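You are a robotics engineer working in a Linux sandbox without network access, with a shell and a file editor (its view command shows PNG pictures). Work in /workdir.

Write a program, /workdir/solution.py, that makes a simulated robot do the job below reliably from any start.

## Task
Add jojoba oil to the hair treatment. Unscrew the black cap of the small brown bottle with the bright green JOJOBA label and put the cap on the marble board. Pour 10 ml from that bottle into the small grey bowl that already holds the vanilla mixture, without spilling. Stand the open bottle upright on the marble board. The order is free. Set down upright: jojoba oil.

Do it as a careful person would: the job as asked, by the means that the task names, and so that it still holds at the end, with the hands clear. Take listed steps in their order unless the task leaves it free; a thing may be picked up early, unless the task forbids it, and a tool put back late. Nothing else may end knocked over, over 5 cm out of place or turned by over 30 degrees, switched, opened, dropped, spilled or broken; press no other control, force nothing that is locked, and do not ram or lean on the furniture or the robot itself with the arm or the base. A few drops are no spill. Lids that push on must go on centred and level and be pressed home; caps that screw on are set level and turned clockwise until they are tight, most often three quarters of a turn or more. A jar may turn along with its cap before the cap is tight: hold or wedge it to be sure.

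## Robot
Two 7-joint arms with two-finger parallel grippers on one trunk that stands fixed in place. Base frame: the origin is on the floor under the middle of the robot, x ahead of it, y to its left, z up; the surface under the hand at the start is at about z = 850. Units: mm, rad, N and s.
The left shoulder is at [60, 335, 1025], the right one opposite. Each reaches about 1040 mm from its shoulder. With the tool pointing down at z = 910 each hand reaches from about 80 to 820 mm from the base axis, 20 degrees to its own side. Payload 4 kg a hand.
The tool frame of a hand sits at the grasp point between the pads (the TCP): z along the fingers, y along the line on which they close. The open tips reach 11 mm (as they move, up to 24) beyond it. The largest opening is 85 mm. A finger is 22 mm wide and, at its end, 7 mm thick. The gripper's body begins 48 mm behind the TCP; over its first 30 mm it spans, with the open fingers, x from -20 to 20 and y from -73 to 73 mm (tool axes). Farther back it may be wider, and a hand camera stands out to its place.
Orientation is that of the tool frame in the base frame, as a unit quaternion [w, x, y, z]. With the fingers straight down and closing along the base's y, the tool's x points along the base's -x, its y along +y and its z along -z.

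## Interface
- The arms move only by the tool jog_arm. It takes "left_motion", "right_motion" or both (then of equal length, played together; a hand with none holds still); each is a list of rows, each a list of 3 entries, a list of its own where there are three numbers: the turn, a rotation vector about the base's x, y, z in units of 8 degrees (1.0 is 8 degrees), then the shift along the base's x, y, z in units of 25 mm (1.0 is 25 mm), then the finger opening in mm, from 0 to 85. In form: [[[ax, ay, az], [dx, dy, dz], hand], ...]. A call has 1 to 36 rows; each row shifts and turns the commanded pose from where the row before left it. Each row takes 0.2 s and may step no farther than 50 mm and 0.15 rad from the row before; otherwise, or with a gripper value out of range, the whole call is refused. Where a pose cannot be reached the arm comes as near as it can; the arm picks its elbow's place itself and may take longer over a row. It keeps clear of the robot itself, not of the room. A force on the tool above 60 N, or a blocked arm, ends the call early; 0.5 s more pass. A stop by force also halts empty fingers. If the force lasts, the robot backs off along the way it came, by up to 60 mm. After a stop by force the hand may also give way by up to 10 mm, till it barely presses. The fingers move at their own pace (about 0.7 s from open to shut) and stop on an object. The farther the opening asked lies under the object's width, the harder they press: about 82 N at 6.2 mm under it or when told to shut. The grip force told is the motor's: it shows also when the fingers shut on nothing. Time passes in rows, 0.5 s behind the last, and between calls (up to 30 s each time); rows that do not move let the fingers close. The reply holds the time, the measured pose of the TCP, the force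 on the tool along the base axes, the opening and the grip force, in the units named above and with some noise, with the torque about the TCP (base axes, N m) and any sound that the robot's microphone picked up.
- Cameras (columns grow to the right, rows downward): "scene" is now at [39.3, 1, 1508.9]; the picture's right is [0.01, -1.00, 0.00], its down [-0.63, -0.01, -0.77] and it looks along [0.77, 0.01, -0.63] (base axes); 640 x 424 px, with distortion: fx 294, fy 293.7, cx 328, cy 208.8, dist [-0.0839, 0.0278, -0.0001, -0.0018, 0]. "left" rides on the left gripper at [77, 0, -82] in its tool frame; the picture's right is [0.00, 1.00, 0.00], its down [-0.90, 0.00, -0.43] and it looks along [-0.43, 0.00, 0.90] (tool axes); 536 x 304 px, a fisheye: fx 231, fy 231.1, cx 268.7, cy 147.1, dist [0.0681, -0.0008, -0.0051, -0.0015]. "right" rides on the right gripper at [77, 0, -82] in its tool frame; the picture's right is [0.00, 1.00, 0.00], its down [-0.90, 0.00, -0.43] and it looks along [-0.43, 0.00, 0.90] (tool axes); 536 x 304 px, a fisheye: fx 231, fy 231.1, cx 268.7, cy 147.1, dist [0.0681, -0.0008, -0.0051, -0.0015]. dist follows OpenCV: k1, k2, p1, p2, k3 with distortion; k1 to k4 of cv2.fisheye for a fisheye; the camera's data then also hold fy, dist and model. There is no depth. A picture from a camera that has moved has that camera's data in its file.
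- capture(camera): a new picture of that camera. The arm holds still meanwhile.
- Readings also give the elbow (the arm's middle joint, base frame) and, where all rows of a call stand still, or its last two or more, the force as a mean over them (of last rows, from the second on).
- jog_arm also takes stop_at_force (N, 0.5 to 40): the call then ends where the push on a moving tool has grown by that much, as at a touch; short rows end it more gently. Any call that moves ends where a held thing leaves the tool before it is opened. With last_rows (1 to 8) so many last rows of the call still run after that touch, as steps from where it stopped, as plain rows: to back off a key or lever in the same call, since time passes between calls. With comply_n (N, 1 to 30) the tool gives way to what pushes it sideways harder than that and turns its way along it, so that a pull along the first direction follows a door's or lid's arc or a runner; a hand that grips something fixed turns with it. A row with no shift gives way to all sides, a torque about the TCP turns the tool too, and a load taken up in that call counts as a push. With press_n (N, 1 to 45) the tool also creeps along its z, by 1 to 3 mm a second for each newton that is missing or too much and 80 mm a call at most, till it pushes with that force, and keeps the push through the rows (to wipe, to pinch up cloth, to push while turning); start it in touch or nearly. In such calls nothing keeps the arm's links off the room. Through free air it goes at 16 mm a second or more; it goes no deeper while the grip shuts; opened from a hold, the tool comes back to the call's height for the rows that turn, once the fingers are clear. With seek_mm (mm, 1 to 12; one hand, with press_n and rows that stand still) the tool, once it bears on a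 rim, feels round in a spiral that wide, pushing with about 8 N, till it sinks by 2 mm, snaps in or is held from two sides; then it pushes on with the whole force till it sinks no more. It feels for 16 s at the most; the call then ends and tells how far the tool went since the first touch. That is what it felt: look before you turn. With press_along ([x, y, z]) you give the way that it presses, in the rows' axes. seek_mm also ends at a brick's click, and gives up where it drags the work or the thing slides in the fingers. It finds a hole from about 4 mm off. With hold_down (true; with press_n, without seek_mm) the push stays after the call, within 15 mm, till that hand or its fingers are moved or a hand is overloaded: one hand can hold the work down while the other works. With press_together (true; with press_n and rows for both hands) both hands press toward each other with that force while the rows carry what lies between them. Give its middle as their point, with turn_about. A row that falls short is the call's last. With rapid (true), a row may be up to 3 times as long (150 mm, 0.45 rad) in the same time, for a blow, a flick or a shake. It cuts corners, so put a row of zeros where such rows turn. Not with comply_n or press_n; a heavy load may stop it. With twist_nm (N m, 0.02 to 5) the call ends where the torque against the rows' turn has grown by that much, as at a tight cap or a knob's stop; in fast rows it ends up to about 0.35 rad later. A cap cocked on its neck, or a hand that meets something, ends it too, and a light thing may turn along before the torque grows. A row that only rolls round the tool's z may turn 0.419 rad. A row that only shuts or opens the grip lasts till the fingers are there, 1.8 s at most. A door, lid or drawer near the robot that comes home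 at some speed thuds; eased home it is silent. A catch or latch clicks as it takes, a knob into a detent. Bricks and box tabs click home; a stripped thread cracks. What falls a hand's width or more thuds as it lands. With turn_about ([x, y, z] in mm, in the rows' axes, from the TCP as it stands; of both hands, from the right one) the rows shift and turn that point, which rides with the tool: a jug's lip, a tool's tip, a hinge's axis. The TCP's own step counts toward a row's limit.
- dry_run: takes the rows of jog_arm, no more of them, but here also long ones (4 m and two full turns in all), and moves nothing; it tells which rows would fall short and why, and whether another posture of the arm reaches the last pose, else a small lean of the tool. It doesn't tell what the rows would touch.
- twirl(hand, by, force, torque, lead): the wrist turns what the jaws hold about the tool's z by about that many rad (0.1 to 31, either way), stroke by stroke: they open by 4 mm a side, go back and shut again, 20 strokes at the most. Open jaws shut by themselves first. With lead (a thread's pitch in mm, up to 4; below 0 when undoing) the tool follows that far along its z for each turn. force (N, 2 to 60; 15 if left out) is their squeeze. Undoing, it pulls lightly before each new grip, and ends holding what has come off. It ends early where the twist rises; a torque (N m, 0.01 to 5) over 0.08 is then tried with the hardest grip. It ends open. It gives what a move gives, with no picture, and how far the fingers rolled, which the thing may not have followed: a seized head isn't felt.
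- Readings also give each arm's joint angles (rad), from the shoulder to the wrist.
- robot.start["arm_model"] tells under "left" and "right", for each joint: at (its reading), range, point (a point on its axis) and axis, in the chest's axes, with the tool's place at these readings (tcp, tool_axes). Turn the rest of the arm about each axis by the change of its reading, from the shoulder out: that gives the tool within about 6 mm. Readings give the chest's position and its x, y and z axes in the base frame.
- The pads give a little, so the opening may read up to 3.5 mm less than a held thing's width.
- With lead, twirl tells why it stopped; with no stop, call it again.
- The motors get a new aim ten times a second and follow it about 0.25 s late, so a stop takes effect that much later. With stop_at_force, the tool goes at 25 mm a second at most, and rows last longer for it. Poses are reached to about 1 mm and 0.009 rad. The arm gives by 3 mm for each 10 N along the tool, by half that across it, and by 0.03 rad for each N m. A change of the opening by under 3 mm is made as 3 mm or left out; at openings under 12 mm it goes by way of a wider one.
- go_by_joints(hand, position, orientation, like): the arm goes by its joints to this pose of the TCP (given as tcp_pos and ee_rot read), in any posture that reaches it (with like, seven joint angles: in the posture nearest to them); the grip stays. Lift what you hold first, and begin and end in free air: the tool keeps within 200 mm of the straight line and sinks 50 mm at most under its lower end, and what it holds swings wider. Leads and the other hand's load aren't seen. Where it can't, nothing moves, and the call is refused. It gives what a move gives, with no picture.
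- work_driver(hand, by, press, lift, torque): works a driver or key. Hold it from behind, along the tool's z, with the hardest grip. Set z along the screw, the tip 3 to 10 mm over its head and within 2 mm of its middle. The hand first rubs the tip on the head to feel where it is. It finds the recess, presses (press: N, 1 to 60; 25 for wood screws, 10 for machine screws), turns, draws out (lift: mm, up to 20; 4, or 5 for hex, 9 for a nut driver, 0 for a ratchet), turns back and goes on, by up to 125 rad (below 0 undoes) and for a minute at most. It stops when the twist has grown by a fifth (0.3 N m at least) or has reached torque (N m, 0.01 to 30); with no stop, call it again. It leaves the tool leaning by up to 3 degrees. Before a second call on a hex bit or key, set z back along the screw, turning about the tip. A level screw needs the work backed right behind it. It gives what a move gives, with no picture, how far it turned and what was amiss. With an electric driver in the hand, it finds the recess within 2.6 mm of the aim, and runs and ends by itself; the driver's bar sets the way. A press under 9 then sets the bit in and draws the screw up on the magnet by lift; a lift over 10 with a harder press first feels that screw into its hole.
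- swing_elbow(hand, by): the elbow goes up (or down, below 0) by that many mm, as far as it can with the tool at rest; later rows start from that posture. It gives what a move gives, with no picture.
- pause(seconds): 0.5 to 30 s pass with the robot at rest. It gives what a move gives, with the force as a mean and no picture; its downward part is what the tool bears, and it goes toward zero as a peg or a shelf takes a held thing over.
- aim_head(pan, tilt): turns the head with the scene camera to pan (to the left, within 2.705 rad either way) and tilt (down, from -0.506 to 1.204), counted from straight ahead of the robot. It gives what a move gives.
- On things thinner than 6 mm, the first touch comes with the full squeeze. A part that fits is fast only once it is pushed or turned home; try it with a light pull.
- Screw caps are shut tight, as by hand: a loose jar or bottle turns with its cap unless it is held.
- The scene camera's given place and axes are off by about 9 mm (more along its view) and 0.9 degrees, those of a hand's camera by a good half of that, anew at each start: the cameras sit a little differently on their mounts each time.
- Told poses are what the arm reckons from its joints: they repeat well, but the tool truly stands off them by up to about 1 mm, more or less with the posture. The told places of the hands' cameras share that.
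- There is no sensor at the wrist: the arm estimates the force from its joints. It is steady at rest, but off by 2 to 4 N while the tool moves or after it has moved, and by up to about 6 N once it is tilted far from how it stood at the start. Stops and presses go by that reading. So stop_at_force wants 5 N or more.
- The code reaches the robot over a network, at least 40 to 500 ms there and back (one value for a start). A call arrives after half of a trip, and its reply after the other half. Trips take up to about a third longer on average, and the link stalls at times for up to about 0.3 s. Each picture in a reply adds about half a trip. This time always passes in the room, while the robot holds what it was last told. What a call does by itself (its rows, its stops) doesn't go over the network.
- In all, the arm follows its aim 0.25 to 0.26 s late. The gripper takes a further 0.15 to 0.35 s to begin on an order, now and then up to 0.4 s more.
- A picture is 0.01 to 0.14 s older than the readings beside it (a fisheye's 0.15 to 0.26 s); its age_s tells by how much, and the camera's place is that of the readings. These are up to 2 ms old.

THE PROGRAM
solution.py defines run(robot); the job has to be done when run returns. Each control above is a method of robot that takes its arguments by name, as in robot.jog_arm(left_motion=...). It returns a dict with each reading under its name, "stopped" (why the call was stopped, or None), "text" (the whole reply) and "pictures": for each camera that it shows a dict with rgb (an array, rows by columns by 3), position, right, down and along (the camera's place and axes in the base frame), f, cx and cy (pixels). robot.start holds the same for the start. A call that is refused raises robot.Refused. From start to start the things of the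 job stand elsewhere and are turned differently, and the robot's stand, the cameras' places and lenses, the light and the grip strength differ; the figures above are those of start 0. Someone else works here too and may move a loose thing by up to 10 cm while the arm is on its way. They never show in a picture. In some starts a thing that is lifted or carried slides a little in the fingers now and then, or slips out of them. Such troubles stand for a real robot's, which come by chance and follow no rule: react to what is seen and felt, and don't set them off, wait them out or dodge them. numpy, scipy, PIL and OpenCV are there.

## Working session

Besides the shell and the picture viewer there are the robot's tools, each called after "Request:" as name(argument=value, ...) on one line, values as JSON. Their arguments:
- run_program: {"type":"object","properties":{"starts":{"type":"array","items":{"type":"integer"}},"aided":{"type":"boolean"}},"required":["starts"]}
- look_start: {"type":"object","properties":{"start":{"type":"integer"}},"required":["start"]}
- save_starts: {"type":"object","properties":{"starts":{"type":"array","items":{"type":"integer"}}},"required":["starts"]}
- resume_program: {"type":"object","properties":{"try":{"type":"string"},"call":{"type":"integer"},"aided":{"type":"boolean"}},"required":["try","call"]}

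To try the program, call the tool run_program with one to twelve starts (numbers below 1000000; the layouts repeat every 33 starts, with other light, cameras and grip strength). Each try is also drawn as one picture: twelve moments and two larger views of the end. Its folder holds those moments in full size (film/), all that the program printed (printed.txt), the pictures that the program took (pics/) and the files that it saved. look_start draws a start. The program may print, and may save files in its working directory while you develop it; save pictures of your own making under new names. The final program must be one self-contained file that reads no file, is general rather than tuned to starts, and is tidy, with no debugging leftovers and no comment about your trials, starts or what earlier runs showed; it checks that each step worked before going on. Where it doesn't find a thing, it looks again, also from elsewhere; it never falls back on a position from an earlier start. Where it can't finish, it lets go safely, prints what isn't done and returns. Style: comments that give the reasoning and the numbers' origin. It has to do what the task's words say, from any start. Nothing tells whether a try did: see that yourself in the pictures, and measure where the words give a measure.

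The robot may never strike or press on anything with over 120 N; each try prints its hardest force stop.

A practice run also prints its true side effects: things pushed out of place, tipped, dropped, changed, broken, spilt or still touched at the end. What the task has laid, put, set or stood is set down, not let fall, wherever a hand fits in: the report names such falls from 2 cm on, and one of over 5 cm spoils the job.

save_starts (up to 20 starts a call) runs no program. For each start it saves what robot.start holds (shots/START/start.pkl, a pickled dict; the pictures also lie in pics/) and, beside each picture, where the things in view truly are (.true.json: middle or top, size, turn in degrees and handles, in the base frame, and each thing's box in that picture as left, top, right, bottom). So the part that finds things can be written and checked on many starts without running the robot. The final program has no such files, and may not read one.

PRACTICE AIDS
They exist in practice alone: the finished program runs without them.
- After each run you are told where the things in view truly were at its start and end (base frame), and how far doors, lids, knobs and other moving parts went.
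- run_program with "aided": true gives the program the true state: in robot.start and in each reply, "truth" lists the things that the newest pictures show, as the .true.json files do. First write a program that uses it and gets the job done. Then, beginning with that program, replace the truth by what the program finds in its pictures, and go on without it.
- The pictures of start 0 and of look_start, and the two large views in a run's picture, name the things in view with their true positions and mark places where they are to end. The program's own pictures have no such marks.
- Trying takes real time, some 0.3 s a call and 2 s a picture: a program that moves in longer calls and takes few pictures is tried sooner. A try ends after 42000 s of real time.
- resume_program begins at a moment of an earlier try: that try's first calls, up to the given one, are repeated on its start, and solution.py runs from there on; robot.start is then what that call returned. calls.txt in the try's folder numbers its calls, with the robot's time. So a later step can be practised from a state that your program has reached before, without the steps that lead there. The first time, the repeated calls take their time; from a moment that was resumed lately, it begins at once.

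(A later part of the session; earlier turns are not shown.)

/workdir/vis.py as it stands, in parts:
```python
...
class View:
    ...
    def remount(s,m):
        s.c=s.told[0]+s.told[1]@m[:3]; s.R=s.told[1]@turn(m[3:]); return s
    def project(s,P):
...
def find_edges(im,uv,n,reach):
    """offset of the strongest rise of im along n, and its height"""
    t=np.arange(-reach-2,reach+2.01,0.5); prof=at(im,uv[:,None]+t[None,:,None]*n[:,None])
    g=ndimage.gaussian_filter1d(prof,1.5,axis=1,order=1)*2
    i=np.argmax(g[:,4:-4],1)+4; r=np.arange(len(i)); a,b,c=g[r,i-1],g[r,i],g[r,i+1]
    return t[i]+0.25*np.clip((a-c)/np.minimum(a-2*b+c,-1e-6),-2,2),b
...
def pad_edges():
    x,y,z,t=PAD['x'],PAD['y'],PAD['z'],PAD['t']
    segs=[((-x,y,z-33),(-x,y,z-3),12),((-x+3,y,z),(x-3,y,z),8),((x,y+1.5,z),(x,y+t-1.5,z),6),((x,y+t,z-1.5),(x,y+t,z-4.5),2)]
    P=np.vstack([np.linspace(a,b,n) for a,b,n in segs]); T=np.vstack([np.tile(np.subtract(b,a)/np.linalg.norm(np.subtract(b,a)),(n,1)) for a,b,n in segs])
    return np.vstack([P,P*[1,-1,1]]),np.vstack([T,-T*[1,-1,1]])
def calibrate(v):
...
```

```bash
cd /workdir && ls && cat base.py geo.py vis.py t3.py
```

```text
base.py
cam.py
exp1.py
exp2.py
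exp3.py
exp4.py
exp5.py
exp6.py
geo.py
mont.py
pics
runs
shots
show.py
solution.py
start0
t1.py
t2.py
t3.py
tab.py
tmp
vis.py
import numpy as np, pickle, time
from scipy.spatial.transform import Rotation as Rot
UP=np.array([0,0,1.])
def unit(v): v=np.asarray(v,float); return v/np.linalg.norm(v)
def quat2R(q): return Rot.from_quat([q[1],q[2],q[3],q[0]]).as_matrix()
def R2quat(R): q=Rot.from_matrix(R).as_quat(); return [float(q[3]),float(q[0]),float(q[1]),float(q[2])]
def rot(axis,a): return Rot.from_rotvec(unit(axis)*np.radians(a)).as_matrix()
def rv(R): return Rot.from_matrix(R).as_rotvec()
def hd(az): return np.array([np.cos(np.radians(az)),np.sin(np.radians(az)),0])
def toolR(az,pitch,top=True):
    h=hd(az); pitch=np.radians(pitch)
    z=h*np.cos(pitch)-UP*np.sin(pitch); x=h*np.sin(pitch)+UP*np.cos(pitch)
    if not top: x=-x
    return np.c_[x,np.cross(z,x),z]
class B:
    def __init__(s,robot):
        s.r=robot; s.last=robot.start; s.log=[]; s.grip={h:(85 if robot.start[h+'_gripper_width']>84 else max(0,robot.start[h+'_gripper_width']-8)) for h in('left','right')}
        s.cmd={h:s.pose(h) for h in s.grip}
    def pose(s,h): return np.array(s.last[h+'_tcp_pos'],float),quat2R(s.last[h+'_ee_rot'])
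    def call(s,name,tag='',quiet=False,**k):
        r=getattr(s.r,name)(**k)
        if 'left_tcp_pos' in r: s.last=r
        s.log.append((name,tag,k,r,s.last))
        if not quiet: print(len(s.log),name,tag,'t',r.get('clock'),'stopped',r.get('stopped'))
        return r
    def rows(s,h,poses,step=30,turn=0.12):
        p0,R0=s.cmd[h]; out=[]
        for p,R in poses:
            p=np.array(p,float); d=p-p0; w=rv(R@R0.T)
            n=max(1,int(np.ceil(max(np.linalg.norm(d)/step,np.linalg.norm(w)/turn))))
            out+=[[(w/n/np.radians(8)).tolist(),(d/n/25).tolist(),s.grip[h]]]*n
            p0,R0=p,R
        return out
    def path(s,h,poses,grip=None,step=30,turn=0.12,tag='',quiet=False,**k):
        if grip is not None: s.grip[h]=grip
        rows=s.rows(h,poses,step,turn); p,R=poses[-1]
        for i in range(0,len(rows),36):
            r=s.call('jog_arm',tag,quiet,**{h+'_motion':rows[i:i+36]},**k)
            if r['stopped']: break
        s.cmd[h]=s.pose(h) if r['stopped'] or 'short' in r['text'] else (np.array(p,float),R)
        p1,R1=s.pose(h)
        if not quiet: print('   err',(p1-p).round(1),np.degrees(rv(R1@R.T)).round(2),'F',r[h+'_wrist_force'],'w',r[h+'_gripper_width'],r[h+'_grasp_force'],'q',r[h+'_joint angles'])
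        extra=[l for l in r['text'].split('\n') if 'short' in l or not l.startswith(('left','right','chest','head','clock'))]
        if extra: print('   ',extra)
        if 'short' in r['text']: raise RuntimeError('short')
        return r
    def move(s,h,p=None,R=None,**k):
        return s.path(h,[(s.cmd[h][0] if p is None else np.array(p,float),s.cmd[h][1] if R is None else R)],**k)
    def dry(s,h,poses):
        r=s.call('dry_run',**{h+'_motion':s.rows(h,poses,1000,1.0)}); print('   ',r['text']); return r
    def gj(s,h,p,R,like=None,tag=''):
        k=dict(hand=h,position=[float(v) for v in p],orientation=R2quat(R))
        if like is not None: k['like']=[float(v) for v in like]
        r=s.call('go_by_joints',tag,**k); s.cmd[h]=s.pose(h)
        p1,R1=s.pose(h); print('   err',(p1-p).round(1),np.degrees(rv(R1@R.T)).round(2),'q',r[h+'_joint angles'],'elbow',r[h+'_elbow'])
        return r
    def cap(s,c,tag=''): return s.call('capture',tag,True,camera=c)
    def save(s): pickle.dump(s.log,open('log.pkl','wb'))
def thing(r,name):
    return [t for t in r['truth'] if t['name']==name]
CAMP=np.array([77,0,-82.]); CAMR=np.array([[0,1,0],[-0.9026,0,-0.4305],[-0.4305,0,0.9026]]).T
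def campose(c,target):
    a=unit(np.array(target,float)-c); r=unit(np.cross(a,UP)); Rc=np.c_[r,np.cross(a,r),a]
    R=Rc@CAMR.T; return np.array(c)-R@CAMP,R
def weigh(b,az=-25,grasp=32):
    S=np.array([715,-695,868.]); R=toolR(az,15)
    p=b.cmd['right'][0]
    b.path('right',[([p[0],p[1],1090],b.cmd['right'][1])],step=20)
    b.path('right',[(S+[0,0,222],R),(S+[0,0,grasp+6],R)],step=20)
    b.move('right',S+[0,0,grasp-0.5],step=2)
    b.move('right',grip=70)
    b.move('right',S+[0,0,grasp+35]-hd(az)*110,toolR(az,20),step=15)
    b.cap('right','scale')
    b.move('right',S+[0,0,grasp],R,step=15)
    b.move('right',grip=0)
    b.move('right',S+[0,0,222],step=15)
def pourpose(W,az,beta,th,h,back=8,grasp=32):
    d=hd(az+beta); T=rot(np.cross(UP,d),th); lip=T@(np.array([0,0,82.-grasp])+7*d)
    return np.array([W[0],W[1],904+h])-back*d-lip,T@toolR(az,15)
TABLE=850.; BOARD=868.; RIM=904.
PITCH=20.; GRASP=34.; DEEP=8.
def box(x,y,z,step=12.):
    ax=[np.linspace(a,b,int(np.ceil(abs(b-a)/step))+1) for a,b in (x,y,z)]
    return np.stack(np.meshgrid(*ax,indexing='ij'),-1).reshape(-1,3)
def tube(r,z0,z1,step=14.):
    a=np.linspace(0,2*np.pi,max(8,int(2*np.pi*r/step)),endpoint=False)
    return np.array([[r*np.cos(t),r*np.sin(t),z] for t in a for z in np.linspace(z0,z1,int(np.ceil(abs(z1-z0)/step))+1)])
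def hand_points(w):
    tip=np.interp(w,[0,33,60,85],[24,23,19,11]); g=w/2
    P=[box((-11,11),(g,g+8),(tip-38,tip),8),box((-11,11),(g+13,g+13),(tip-38,tip-6),8)]
    a,b=np.array([0,g+30,tip-45]),np.array([0,67,np.interp(w,[33,85],[-75,-92])])
    P+=[a+(b-a)*t+[[-15,0,0],[0,0,0],[15,0,0]] for t in np.linspace(0,1,6)]
    P=np.vstack(P); P=np.vstack([P,P*[1,-1,1]])
    return np.vstack([P,box((-20,20),(-42,42),(-100,-48),20),tube(37,-255,-103,18),tube(50,-350,-270,25),box((-55,-55),(-16,16),(-119,-83)),
                      box((62,96),(-15,15),(-116,-85),17),box((50,79),(-46,46),(-165,-143),23)])
def bottle_points():
    return np.vstack([tube(17,0,58,7),tube(10,68,82,7)])
def gap(P,ob):
    x,y,z0,z1,r0,r1=ob
    d=np.hypot(P[...,0]-x,P[...,1]-y)-np.interp(P[...,2],[z0,z1],[r0,r1]); h=P[...,2]-z1
    return np.where((d>0)&(h>0),np.hypot(d,h),np.maximum(d,h))
def placed(poses,pts): return np.array([p+pts@R.T for p,R in poses])
def side_grip(foot,az):
    R=toolR(az,PITCH); return np.array(foot,float)+GRASP*UP-DEEP*R[:,2],R
def pour_pose(W,az,beta,th,h,back=8):
    d=hd(az+beta); T=rot(np.cross(UP,d),th); p,R=side_grip(-(82*UP+7*d),az)
    return np.array([W[0],W[1],RIM+h])-back*d+T@p,T@R
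def held_points():
    p,R=side_grip([0,0,0],0); return np.vstack([hand_points(34),(bottle_points()-p)@R])
TILTS=np.array([55,65,75,85,95,105.])
def lip_heights(beta,back=8):
    pts=held_points(); hs=[]
    for Q in placed([pour_pose((0,0),0,beta,t,0,back) for t in TILTS],pts):
        h=10
        while min(gap(Q+h*UP,(0,0,BOARD,RIM,30,38)).min()-6,Q[:,2].min()+h-BOARD-8)<0: h+=2
        hs.append(h)
    return np.array(hs,float)
BETAS=(0,-20,20,-35,35,-50,50,-65,65,-80,80)
HS={be:lip_heights(be) for be in BETAS}
def plan_pour(W,F,shoulder=np.array([60,-335,1025.]),back=8):
    pts=held_points(); fun=(F[0],F[1],950,1000,14,36); out=[]
    bear=np.degrees(np.arctan2(W[1]-shoulder[1],W[0]-shoulder[0]))
    for beta in BETAS:
        z=pour_pose(W,0,beta,88,0)[1][:,2]; swing=np.degrees(np.arctan2(z[1],z[0])); hs=HS[beta]
        for rel in np.arange(-90,91,10):
            az=bear+rel-swing
            poses=[pour_pose(W,az,beta,t,h,back) for t,h in zip(TILTS,hs)]
            P=placed(poses,pts)
            c=min(gap(P,fun).min(),min(gap(P[0]+u*UP,fun).min() for u in (30,60,90)))
            reach=max(np.linalg.norm(p-310*R[:,2]-shoulder) for p,R in poses)
            out.append((c,reach,az,rel,beta,hs))
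    return out
import numpy as np, cv2
from scipy.spatial.transform import Rotation as Rot
from scipy.optimize import least_squares
from scipy import ndimage
UP=np.array([0,0,1.])
def turn(v): return Rot.from_rotvec(v).as_matrix()
CAM_AT=np.array([77.,0,-82]); CAM_AXES=np.array([[0,1,0],[-0.9026,0,-0.4305],[-0.4305,0,0.9026]]).T
class View:
    def __init__(s,p,mount=np.zeros(6)):
        s.rgb=p['rgb'].astype(np.float32); s.grey=s.rgb.mean(2)
        s.f=np.array([p['f'],p.get('fy',p['f'])]); s.pp=np.array([p['cx'],p['cy']]); s.k=np.array(p['dist'],float); s.fish=p['model']=='fisheye'
        s.told=np.array(p['position'],float),np.c_[p['right'],p['down'],p['along']].astype(float)
        s.tool_R=s.told[1]@CAM_AXES.T; s.tool_p=s.told[0]-s.tool_R@CAM_AT
        s.remount(mount)
    def remount(s,m):
        s.c=s.told[0]+s.told[1]@m[:3]; s.R=s.told[1]@turn(m[3:]); return s
    def project(s,P):
        q=(np.asarray(P,float)-s.c)@s.R; k=s.k
        if s.fish:
            r=np.maximum(np.hypot(q[...,0],q[...,1]),1e-9); t=np.arctan2(r,q[...,2]); t2=np.minimum(t,1.5)**2
            xy=q[...,:2]*(t*(1+t2*(k[0]+t2*(k[1]+t2*(k[2]+t2*k[3]))))/r)[...,None]
        else:
            z=np.maximum(q[...,2],1e-3); x,y=q[...,0]/z,q[...,1]/z; r2=np.minimum(x*x+y*y,4); g=1+r2*(k[0]+r2*(k[1]+r2*k[4]))
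            xy=np.stack([x*g+2*k[2]*x*y+k[3]*(r2+2*x*x),y*g+k[2]*(r2+2*y*y)+2*k[3]*x*y],-1)
        return xy*s.f+s.pp
    def rays(s,uv):
        uv=np.asarray(uv,float); K=np.array([[s.f[0],0,s.pp[0]],[0,s.f[1],s.pp[1]],[0,0,1]])
        und=cv2.fisheye.undistortPoints if s.fish else cv2.undistortPoints
        xy=und(uv.reshape(-1,1,2),K,s.k).reshape(-1,2)
        d=np.c_[xy,np.ones(len(xy))]@s.R.T
        return (d/np.linalg.norm(d,axis=1,keepdims=True)).reshape(uv.shape[:-1]+(3,))
    def on_plane(s,uv,z):
        d=s.rays(uv); return s.c+d*((z-s.c[2])/np.minimum(d[...,2],-1e-3))[...,None]
    def sample(s,P,im=None):
        uv=s.project(P).astype(np.float32)
        return cv2.remap(s.rgb if im is None else im,uv[...,0],uv[...,1],cv2.INTER_LINEAR)
def at(im,uv): return ndimage.map_coordinates(im,[uv[...,1],uv[...,0]],order=1,mode='nearest')
def find_edges(im,uv,n,reach):
    """offset of the strongest rise of im along n, and its height"""
    t=np.arange(-reach-2,reach+2.01,0.5); prof=at(im,uv[:,None]+t[None,:,None]*n[:,None])
    g=ndimage.gaussian_filter1d(prof,1.5,axis=1,order=1)*2
    i=np.argmax(g[:,4:-4],1)+4; r=np.arange(len(i)); a,b,c=g[r,i-1],g[r,i],g[r,i+1]
    return t[i]+0.25*np.clip((a-c)/np.minimum(a-2*b+c,-1e-6),-2,2),b
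PAD=dict(x=11.,y=42.6,z=11.,t=7.4)
def pad_edges():
    x,y,z,t=PAD['x'],PAD['y'],PAD['z'],PAD['t']
    segs=[((-x,y,z-33),(-x,y,z-3),12),((-x+3,y,z),(x-3,y,z),8),((x,y+1.5,z),(x,y+t-1.5,z),6),((x,y+t,z-1.5),(x,y+t,z-4.5),2)]
    P=np.vstack([np.linspace(a,b,n) for a,b,n in segs]); T=np.vstack([np.tile(np.subtract(b,a)/np.linalg.norm(np.subtract(b,a)),(n,1)) for a,b,n in segs])
    return np.vstack([P,P*[1,-1,1]]),np.vstack([T,-T*[1,-1,1]])
def calibrate(v):
    P,T=pad_edges(); P=v.tool_p+P@v.tool_R.T; T=T@v.tool_R.T
    def normals():
        d=v.project(P+T)-v.project(P); d/=np.linalg.norm(d,axis=1,keepdims=True); return np.c_[-d[:,1],d[:,0]]
    v.remount(np.zeros(6)); n=normals()
    a=np.arange(-15,15.1,1.); S=np.stack(np.meshgrid(a,a,a[::2],indexing='ij'),-1).reshape(-1,3)
    uv=v.project(P[None]-(S@v.R.T)[:,None]); im=np.log(v.grey+20)
    sc=np.clip(at(im,uv+2.5*n)-at(im,uv-2.5*n),-.7,.7).mean(1)
    m=np.r_[S[np.argmax(sc)],0,0,0]
    for reach in (4,2):
        v.remount(m); uv=v.project(P); n=normals(); off,h=find_edges(v.grey,uv,n,reach); e=uv+off[:,None]*n; ok=h>8
        res=lambda m:np.r_[((v.remount(m).project(P)-e)*n).sum(1)[ok]/0.4,m[3:]/0.005]
        m=least_squares(res,m,loss='soft_l1',x_scale=[1,1,1,.01,.01,.01]).x
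    r=((v.remount(m).project(P)-e)*n).sum(1)
    return m,sc.max(),np.where(ok,r,np.nan)
import pickle,time
from vis import *
M=[];Rs=[]
for s in range(33):
  d=pickle.load(open(f'shots/{s}/start.pkl','rb'))
  for h in('left','right'):
    v=View(d['pictures'][h]); t=time.time(); m,sc,r=calibrate(v); M.append(m); Rs.append(r)
    if s<6 or sc<.62: print(s,h,m[:3].round(1),np.degrees(m[3:]).round(2),round(sc,2),np.nanmedian(abs(r)).round(2),np.isnan(r).sum(),round(time.time()-t,2))
M=np.array(M); print(M.mean(0).round(4),M.std(0).round(4)); print(np.nanmedian(Rs,0).round(2).reshape(2,-1))
```

```bash
cd /workdir && cat exp5.py exp6.py t1.py t2.py show.py; ls runs runs/010_start11
```

```text
def jq(b,h): return np.array(b.last[h+'_joint angles'])
def open_bottle(b,J,az=0):
    p,R=side_grip(J,az)
    b.gj('right',p+[-100,0,220],R,like=[1.3,0.6,-0.3,1.77,-1.6,-1.5,0.74])
    b.move('right',p-70*hd(az)+20*UP,grip=85)
    b.cap('right','pre')
    b.move('right',p,step=12)
    b.move('right',grip=0)
    b.cap('right','held')
    b.move('left',J+[0,0,230],toolR(az+100,90,False))
    b.move('left',J+[0,0,200],toolR(az+130,90,False),grip=40)
    b.move('left',J+[0,0,95],step=15)
    for k in range(10):
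        r=b.call('twirl',hand='left',by=-1.75,lead=-3,force=30,torque=1.5); b.cmd['left']=b.pose('left'); p,R=b.cmd['left']
        print('   ',p,np.degrees(np.arctan2(-R[1,0],-R[0,0])).round(),jq(b,'left'),r['left_gripper_width'],r['text'].split('\n')[-3:],b.pose('right')[0])
        if r['stopped'] and 'come off' in r['stopped']: break
        b.move('left',grip=34,quiet=True)
        b.move('left',R=toolR(az+130,90,False),turn=0.4,quiet=True)
    b.grip['left']=0
    b.cap('right','off')
    b.move('left',b.cmd['left'][0]+70*UP,step=10)
    b.cap('right','open')
def run(robot):
    b=B(robot)
    try:
        J=np.array(thing(robot.start,'jojoba oil bottle')[0]['centre'][:2]+[850.])
        W=np.array(thing(robot.start,'small mixing bowl')[0]['centre'][:2]+[868.])
        S=J+[225,-830,18]
        b.move('left',[450,300,1150],toolR(30,90,False))
        R=toolR(-5,90,False)
        b.move('right',W+200*UP,R); b.cap('right','bowl')
        W=np.array(thing(b.log[-1][3],'small mixing bowl')[0]['centre'][:2]+[868.])
        b.move('right',W+200*UP,R)
        b.move('right',W+36*UP,step=15); b.move('right',grip=70)
        b.move('right',W+210*UP,step=8)
        S=np.array([J[0]+190,J[1]-825,868]); 
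        b.move('right',S+210*UP,toolR(-25,90,False),step=12)
        b.move('right',S+45*UP,step=10); b.move('right',S+36*UP,step=2); b.move('right',grip=85)
        b.move('right',S+150*UP); b.cap('right','scale')
        b.move('right',[400,-200,1150],toolR(0,90,False))
        b.cap('scene')
        J=np.array(thing(b.log[-1][3],'jojoba oil bottle')[0]['centre'][:2]+[850.])
        open_bottle(b,J)
        b.move('left',J+[100,100,150],toolR(180,90,False)); b.move('left',J+[100,100,26],step=15); b.move('left',grip=50); b.move('left',J+[100,100,300])
    finally: b.save()
def swing(beta):
    z=pour_pose((0,0),0,beta,88,0)[1][:,2]; return np.degrees(np.arctan2(z[1],z[0]))
def run(robot):
    b=B(robot)
    try:
        b.grip['right']=0
        b.move('left',[450,300,1150],toolR(150,90,False))
        W=[685,-643]; be=65; az=-60-swing(be); h=lambda t:np.interp(t,TILTS,HS[be])
        p,R=b.cmd['right']
        b.move('right',p+190*UP,step=15)
        b.path('right',[pour_pose(W,az-15,be,0,230)],step=20)
        b.cap('right','upright')
        b.path('right',[pour_pose(W,az-15*(1-t/55),be,t,np.interp(t,[0,55],[230,150])) for t in (15,30,45,55)],step=15,turn=0.06)
        b.cap('right','high')
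        b.path('right',[pour_pose(W,az,be,55,h(55))],step=15)
        b.cap('right','t55')
        for t in [60,65,70,73,76,78]+list(range(79,99)):
            P=pour_pose(W,az,be,t,h(t))
            b.path('right',[P]*(3 if t<79 else 10),step=10,turn=0.02,quiet=True)
            r=b.cap('right','t%d'%t); p,R=b.pose('right')
            print(t,b.last['clock'],np.degrees(np.arccos((R@side_grip([0,0,0],0)[1][2])[2])).round(2),(p-P[0]).round(1),thing(r,'jojoba oil bottle')[0]['tilt'],b.last['right_joint angles'])
        b.path('right',[pour_pose(W,az,be,t,h(t)) for t in (85,75,65,55)],step=15,turn=0.06)
        b.cap('right','back')
        for k in range(3):
            b.call('pause',seconds=4); b.cap('right','wait')
    finally: b.save()
exec(open('base.py').read()); exec(open('geo.py').read())
import json
def layout(s):
    T={}
    for c in ['scene','left','right']:
        for t in json.load(open(f'shots/{s}/pics/000_{c}.true.json'))['things']: T[t['name']]=t
    b=T['marble board']; R=rot(UP,b['yaw'])[:2,:2]; c=np.array(b['centre'][:2])
    return dict(J=np.array(T['jojoba oil bottle']['centre'][:2]),B=c,yaw=b['yaw'],W=c+R@[4.2,-53.4],F=c+R@[101.1,-91.4],R=R)
if __name__=='__main__':
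  for s in (0,6,8,12,13,14,16,17,23,27,32,22,26,7):
   l=layout(s)
   for sh in (-335,335):
    o=[x for x in plan_pour(l['W'],l['F'],np.array([60,sh,1025.])) if x[0]>20 and x[1]<715]
    print(s,'RL'[sh>0],l['W'].round(),len(o),{be:[int(round(x[3])) for x in o if x[4]==be] for be in BETAS if any(x[4]==be for x in o)} if len(o)<25 else '')
import pickle,numpy as np,cv2
from cam import View
def frames(run,cam,pref):
    L=pickle.load(open(f'runs/{run}/log.pkl','rb'))
    return [(e[1],View(e[3]['pictures'][cam]),e[4],e[3].get('truth')) for e in L if e[0]=='capture' and e[2]['camera']==cam and e[1].startswith(pref)]
def grid(c,z,half,step):
    a=np.arange(-half,half+step/2,step); X,Y=np.meshgrid(-a,-a,indexing='ij')
    return np.stack([X+c[0],Y+c[1],np.full_like(X,z)],-1)
if __name__=='__main__':
    ims=[]
    for run,W,tags in(('010_start11',(685,-643),('t55','t79','t83','t90')),('007_start0',(733,-186),('t66','t82','t88','back'))):
        for tag,v,last,_ in frames(run,'right',tags):
            im=v.sample(grid(W,904,48,0.2))[:,:,::-1].copy(); cv2.circle(im,(240,240),int(36.5/.2),(0,0,255),1); cv2.putText(im,tag,(5,15),0,.5,(0,0,255)); ims.append(im)
    cv2.imwrite('tmp/m.png',np.vstack([np.hstack(ims[:4]),np.hstack(ims[4:])]))
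import pickle,sys,cv2,numpy as np
def show(run,cam,tags=None,out='tmp/m.png',cols=3,scale=1.0,crop=None):
    L=pickle.load(open(f'runs/{run}/log.pkl','rb')); ims=[]
    for i,e in enumerate(L):
        if e[0]=='capture' and e[2]['camera'] in cam and (tags is None or any(str(e[1]).startswith(t) for t in tags)):
            im=e[3]['pictures'][e[2]['camera']]['rgb'][:,:,::-1].copy()
            if crop: im=im[crop[1]:crop[3],crop[0]:crop[2]]
            im=cv2.resize(im,None,fx=scale,fy=scale,interpolation=cv2.INTER_CUBIC if scale>1 else cv2.INTER_AREA)
            cv2.putText(im,f'{i+1} {e[1]}',(5,15),0,0.5,(0,0,255),1); ims.append(im)
    h=max(i.shape[0] for i in ims);w=max(i.shape[1] for i in ims);rows=(len(ims)+cols-1)//cols
    M=np.zeros((rows*h,cols*w,3),np.uint8)
    for k,i in enumerate(ims): M[k//cols*h:k//cols*h+i.shape[0],k%cols*w:k%cols*w+i.shape[1]]=i
    cv2.imwrite(out,M)
runs:
003_start13
004_start0
005_start0
006_start0
007_start0
008_start17
009_start11
010_start11

runs/010_start11:
calls.txt
film
film.png
log.pkl
pics
printed.txt
solution.py
```

```bash
cd /workdir && sed -i 's/return np.c_\[-d\[:,1\],d\[:,0\]\]/return np.c_[d[:,1],-d[:,0]]/' vis.py && python3 t3.py 2>&1 | tail -40; python3 -c "
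import pickle
d=pickle.load(open('shots/0/start.pkl','rb')); print(d.keys()); print({k:(v if k!='rgb' else v.shape) for k,v in d['pictures']['left'].items()}); print({k:(v if k!='rgb' else v.shape) for k,v in d['pictures']['scene'].items()}); print(d['arm_model'])"
```

```text
0 left [5.1 2.2 1.7] [3.91 0.12 0.38] 0.68 0.59 1 0.15
0 right [ 1.6 10.5  8.2] [ 3.77 -0.04  0.02] 0.7 0.66 0 0.1
1 left [-4.   6.8  6.1] [ 3.48 -0.13 -0.  ] 0.69 0.71 0 0.09
1 right [ 0.   9.4 -0.8] [4.69 0.03 0.23] 0.7 0.55 0 0.1
2 left [0.4 5.2 7.7] [ 2.76  0.08 -0.44] 0.66 0.77 0 0.09
2 right [-0.6  4.4 -4.6] [ 3.37 -0.14  0.68] 0.61 0.55 1 0.1
3 left [-2.9  9.   0.5] [3.93 0.12 0.21] 0.7 0.62 0 0.09
3 right [-0.8  3.6 -2. ] [ 4.37  0.09 -0.14] 0.69 0.6 0 0.09
4 left [ 3.8 -3.1 -1.7] [ 2.46  0.08 -0.11] 0.7 0.53 0 0.09
4 right [-3.3  3.6  3.1] [3.73 0.13 0.36] 0.7 0.63 0 0.09
5 left [ 2.4 10.   0.1] [ 3.73 -0.08 -0.46] 0.65 0.59 1 0.09
5 right [-1.1 10.   5.7] [ 4.26 -0.04  0.38] 0.66 0.63 0 0.1
16 right [2.6 1.4 7.6] [ 1.55 -0.31  0.43] 0.6 0.57 4 0.1
22 right [0.6 7.7 2.4] [ 3.73 -0.06 -0.02] 0.58 0.7 5 0.09
24 left [-3.5  4.9 16.9] [ 2.64 -0.08  0.25] 0.46 0.89 0 0.09
26 right [2.3 2.2 7.1] [ 2.25 -0.76  1.1 ] 0.57 0.55 5 0.09
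27 left [-7.   4.9 -2.1] [ 3.43  0.2  -0.17] 0.58 0.68 7 0.09
28 left [1.4 7.2 4.8] [ 3.58  0.6  -0.32] 0.61 0.67 3 0.09
32 right [ -2.8  -1.8 -10. ] [ 1.98  0.8  -1.05] 0.58 0.4 3 0.1
[ 3.4750e-01  5.0609e+00 -4.6880e-01  5.8400e-02  5.0000e-04  6.0000e-04] [2.7622 3.9467 5.7817 0.0183 0.0071 0.0063]
[[-0.17 -0.01  0.18  0.33  0.49  0.6   0.79  0.95  1.11  1.2   1.33  1.41
   0.1  -0.68 -1.04 -0.99 -0.88 -0.81 -0.69 -0.54  0.44  0.51  0.51  0.4
   0.38  0.37 -0.17 -0.1 ]
 [-0.21 -0.03  0.11  0.3   0.48  0.64  0.78  0.93  1.04  1.2   1.38  1.45
   0.13 -0.68 -1.04 -0.99 -0.89 -0.78 -0.67 -0.58  0.5   0.52  0.49  0.4
   0.37  0.38 -0.08 -0.05]]
dict_keys(['stopped', 'text', 'clock', 'left_tcp_pos', 'left_ee_rot', 'left_wrist_force', 'left_wrist_torque', 'left_gripper_width', 'left_grasp_force', 'left_joint angles', 'left_elbow', 'right_tcp_pos', 'right_ee_rot', 'right_wrist_force', 'right_wrist_torque', 'right_gripper_width', 'right_grasp_force', 'right_joint angles', 'right_elbow', 'chest position', 'chest axes', 'head pan, tilt', 'pictures', 'arm_model'])
{'position': array([ 361.3,  141.9, 1196.4]), 'right': array([-7.0e-04,  1.0e+00,  1.6e-03]), 'down': array([ 0.9025, -0.    ,  0.4309]), 'along': array([ 0.4309,  0.0017, -0.9024]), 'f': 231.0, 'cx': 268.7, 'cy': 147.1, 'fy': 231.1, 'dist': array([ 0.0681, -0.0008, -0.0051, -0.0015]), 'model': 'fisheye', 'age_s': 0.182, 'rgb': (304, 536, 3)}
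{'position': array([3.9300e+01, 1.0000e+00, 1.5089e+03]), 'right': array([ 0.0098, -1.    ,  0.    ]), 'down': array([-0.6344, -0.0062, -0.773 ]), 'along': array([ 0.773 ,  0.0076, -0.6344]), 'f': 294.0, 'cx': 328.0, 'cy': 208.8, 'fy': 293.7, 'dist': array([-0.0839,  0.0278, -0.0001, -0.0018,  0.    ]), 'model': 'radial', 'age_s': 0.039, 'rgb': (424, 640, 3)}
{'left': {'at': [0.02705, 0.31992, -0.63408, 1.31615, 0.18815, 1.56504, 2.50367], 'range': [[-3.05433, 3.05433], [-2.19911, 2.19911], [-3.05433, 3.05433], [0.03491, 2.53073], [-3.05433, 3.05433], [-2.04204, 2.04204], [-3.05433, 3.05433]], 'point': [[60.0, 330.0, -128.4], [60.1, 335.4, 0.0], [126.5, 340.0, 199.7], [188.9, 333.1, 400.6], [352.7, 204.0, 400.5], [437.7, 140.8, 399.8], [437.6, 140.8, 232.4]], 'axis': [[0.0, 0.0, -1.0], [0.027, 0.9996, 0.0], [0.3144, -0.0085, 0.9492], [0.5839, 0.7901, -0.1864], [0.8035, -0.5953, -0.0062], [0.5953, 0.8035, 0.0008], [0.0001, 0.0009, -1.0]], 'slides': [False, False, False, False, False, False, False], 'tcp': [437.6, 141.0, 90.3], 'tool_axes': [[-1.0, -0.0004, -0.0001], [-0.0004, 1.0, 0.0009], [0.0001, 0.0009, -1.0]]}, 'right': {'at': [0.54873, 0.09913, -0.04974, 1.35717, 0.00524, 1.68581, 2.54329], 'range': [[-3.05433, 3.05433], [-2.19911, 2.19911], [-3.05433, 3.05433], [0.03491, 2.53073], [-3.05433, 3.05433], [-2.04204, 2.04204], [-3.05433, 3.05433]], 'point': [[60.0, -330.0, -128.4], [62.8, -334.6, 0.0], [83.9, -329.2, 209.3], [98.1, -313.0, 418.7], [265.7, -191.2, 442.6], [352.5, -131.9, 454.7], [352.4, -131.8, 287.3]], 'axis': [[0.0, 0.0, 1.0], [-0.5216, 0.8532, 0.0], [-0.0845, -0.0516, -0.9951], [-0.5632, 0.8263, 0.0049], [-0.8212, -0.559, -0.1144], [-0.5627, 0.8267, -0.0003], [0.0002, 0.0005, 1.0]], 'slides': [False, False, False, False, False, False, False], 'tcp': [352.4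, -131.9, 145.2], 'tool_axes': [[-1.0, 0.0007, 0.0002], [0.0007, 1.0, -0.0005], [-0.0002, -0.0005, -1.0]]}}
```

View /workdir/start0/pics/000_scene.png

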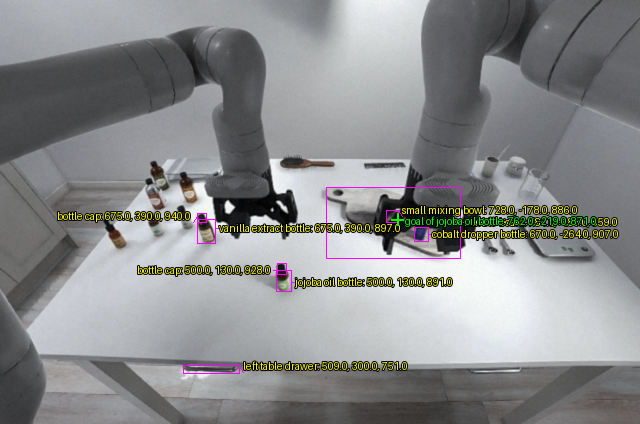

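View /workdir/shots/0/pics/000_left.png

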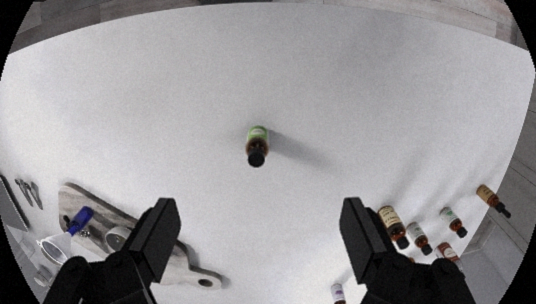

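```bash
cd /workdir && cat > t4.py <<'E'
import pickle
from vis import *
ims=[]
for s,h in ((0,'left'),(1,'right'),(4,'left')):
    d=pickle.load(open(f'shots/{s}/start.pkl','rb')); v=View(d['pictures'][h]); m,sc,r=calibrate(v)
    P,T=pad_edges(); uv=v.project(v.tool_p+P@v.tool_R.T)
    im=(255*(v.rgb/255)**0.5).astype(np.uint8)[180:304,80:460,::-1]; im=cv2.resize(im,None,fx=4,fy=4,interpolation=cv2.INTER_CUBIC)
    for u in uv: cv2.circle(im,(int((u[0]-80+.5)*4),int((u[1]-180+.5)*4)),2,(0,0,255),-1)
    ims.append(im)
cv2.imwrite('tmp/m.png',np.vstack(ims))
E
python3 t4.py
```

```text
(no output)
```

View /workdir/tmp/m.png

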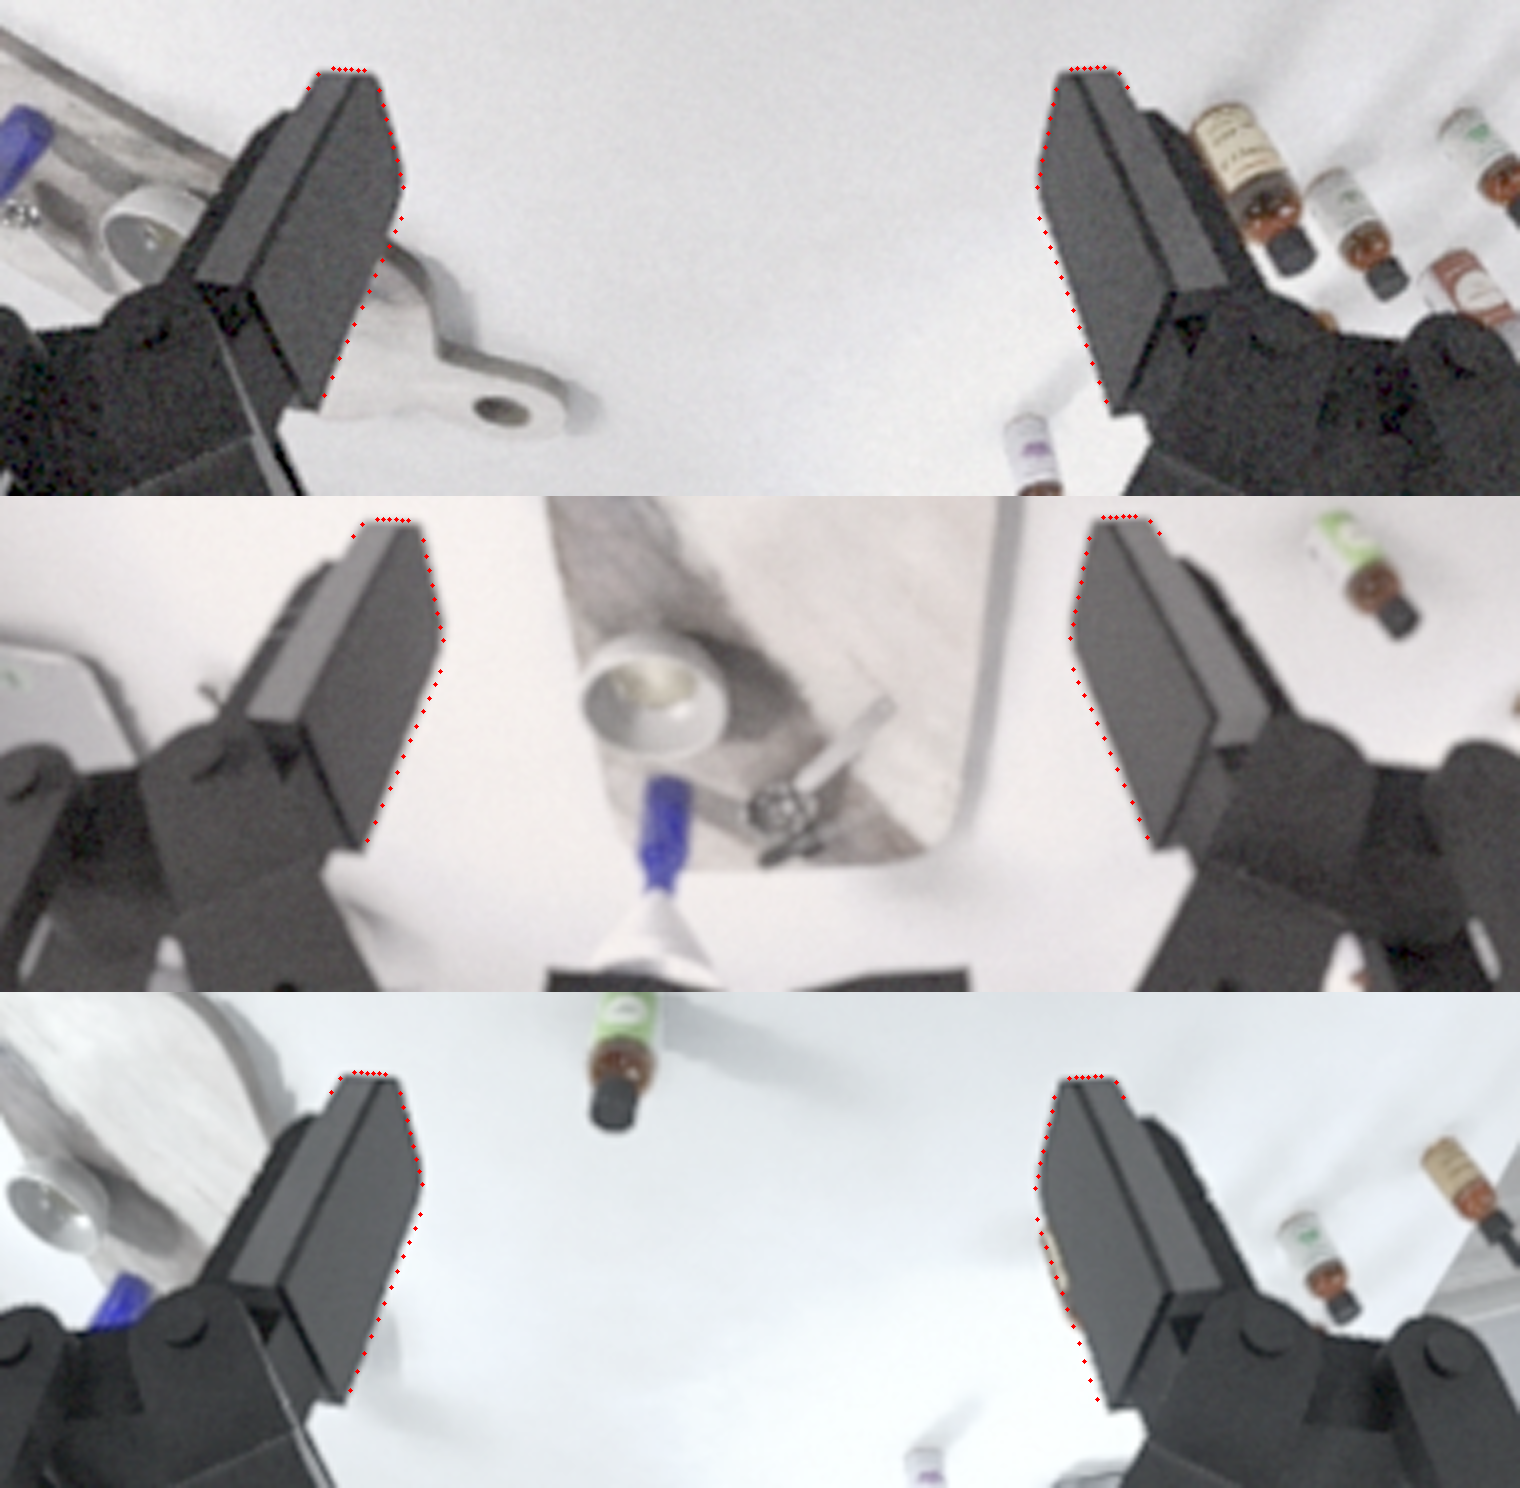

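```bash
cd /workdir && cat > t5.py <<'E'
import pickle
from vis import *
import vis
V=[]
for s in range(33):
  d=pickle.load(open(f'shots/{s}/start.pkl','rb'))
  for h in('left','right'): V.append((View(d['pictures'][h]),d[h+'_gripper_width'],s,h))
print(np.array([v[1] for v in V]).round(1))
print(np.round([[*v[0].f,*v[0].pp,*v[0].k] for v in V[:6]],3))
# model: tip corner, slope
def model(g):
    x0,x1,y,z,t,sl=g
    segs=[((-x0,y+sl*33,z-33),(-x0,y+sl*3,z-3),12),((-x0+3,y,z),(x1-3,y,z),8),((x1,y+1.5,z),(x1,y+t-1.5,z),6),((x1,y+t,z-1.5),(x1,y+t,z-4.5),2)]
    P=np.vstack([np.linspace(a,b,n) for a,b,n in segs]); T=np.vstack([np.tile(np.subtract(b,a)/np.linalg.norm(np.subtract(b,a)),(n,1)) for a,b,n in segs])
    return np.vstack([P,P*[1,-1,1]]),np.vstack([T,-T*[1,-1,1]])
obs=[]
for v,w,s,h in V:
    m,sc,r=calibrate(v); P,T=pad_edges(); P=v.tool_p+P@v.tool_R.T; T=T@v.tool_R.T
    uv=v.project(P); d=v.project(P+T)-uv; d/=np.linalg.norm(d,axis=1,keepdims=True); n=np.c_[d[:,1],-d[:,0]]
    off,hh=find_edges(v.grey,uv,n,3); 
    if sc>.62: obs.append((v,uv+off[:,None]*n,n,hh>8))
print(len(obs))
from scipy.sparse import lil_matrix
def res(x):
    P,T=model(x[:6]); out=[]
    for i,(v,e,n,ok) in enumerate(obs):
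        m=x[6+6*i:12+6*i]; out.append(np.r_[((v.remount(m).project(v.tool_p+P@v.tool_R.T)-e)*n).sum(1)*ok/0.25,m[:3]/3.5,m[3:]/0.006])
    return np.concatenate(out)
N=len(obs); S=lil_matrix((62*N,6+6*N)); S[:,:6]=1
for i in range(N): S[62*i:62*i+62,6+6*i:12+6*i]=1
x=np.r_[11,11,42.6,11,7.4,0,np.zeros(6*N)]
r=least_squares(res,x,jac_sparsity=S,loss='soft_l1',f_scale=2,x_scale=np.r_[1,1,1,1,1,.03,np.tile([1,1,1,.01,.01,.01],N)],max_nfev=60)
print(r.x[:6].round(3)); M=r.x[6:].reshape(-1,6); print(M.mean(0).round(4),M.std(0).round(4))
R=res(r.x).reshape(N,62)[:,:56]*.25; print(np.median(R,0).round(2).reshape(2,-1)); print(np.median(abs(R)))
E
python3 t5.py
```

```text
[85.2 85.2 85.1 85.1 85.2 85.2 85.3 85.3 85.2 85.2 85.3 85.3 85.3 85.3
 85.2 85.2 85.1 85.1 85.2 85.2 85.2 85.2 85.3 85.3 85.2 85.2 85.2 85.2
 85.  85.  85.2 85.2 85.2 85.2 85.2 85.2 85.2 85.2 85.1 85.1 85.2 85.2
 85.3 85.3 85.3 85.3 85.2 85.2 85.3 85.3 85.3 85.3 85.3 85.3 85.3 85.3
 85.1 85.1 85.1 85.1 85.2 85.2 85.2 85.2 85.3 85.3]
[[ 2.310e+02  2.311e+02  2.687e+02  1.471e+02  6.800e-02 -1.000e-03
  -5.000e-03 -2.000e-03]
 [ 2.310e+02  2.311e+02  2.687e+02  1.471e+02  6.800e-02 -1.000e-03
  -5.000e-03 -2.000e-03]
 [ 2.310e+02  2.311e+02  2.687e+02  1.471e+02  6.800e-02 -1.000e-03
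  -5.000e-03 -2.000e-03]
 [ 2.310e+02  2.311e+02  2.687e+02  1.471e+02  6.800e-02 -1.000e-03
  -5.000e-03 -2.000e-03]
 [ 2.310e+02  2.311e+02  2.687e+02  1.471e+02  6.800e-02 -1.000e-03
  -5.000e-03 -2.000e-03]
 [ 2.310e+02  2.311e+02  2.687e+02  1.471e+02  6.800e-02 -1.000e-03
  -5.000e-03 -2.000e-03]]
58
[-1.7917e+01  3.1198e+01  2.8827e+01 -1.9090e+01  5.5210e+00  9.0000e-03]
[0.3373 0.0502 0.0793 0.0036 0.0006 0.0007] [1.9583 2.5805 3.6222 0.016  0.0091 0.0061]
[[ 0.05  0.04  0.03  0.   -0.   -0.03 -0.03  0.02  0.01  0.02  0.05  0.04
   1.07  0.23 -0.19 -0.19 -0.13 -0.12 -0.07 -0.01  0.02  0.07  0.08 -0.03
  -0.05 -0.05  0.12 -0.07]
 [ 0.08  0.02 -0.03 -0.02 -0.02 -0.03 -0.04  0.01 -0.02  0.    0.07  0.06
   1.16  0.23 -0.17 -0.18 -0.16 -0.08 -0.07 -0.02  0.05  0.08  0.07 -0.05
  -0.06 -0.07  0.15 -0.11]]
0.10108759482244521
```

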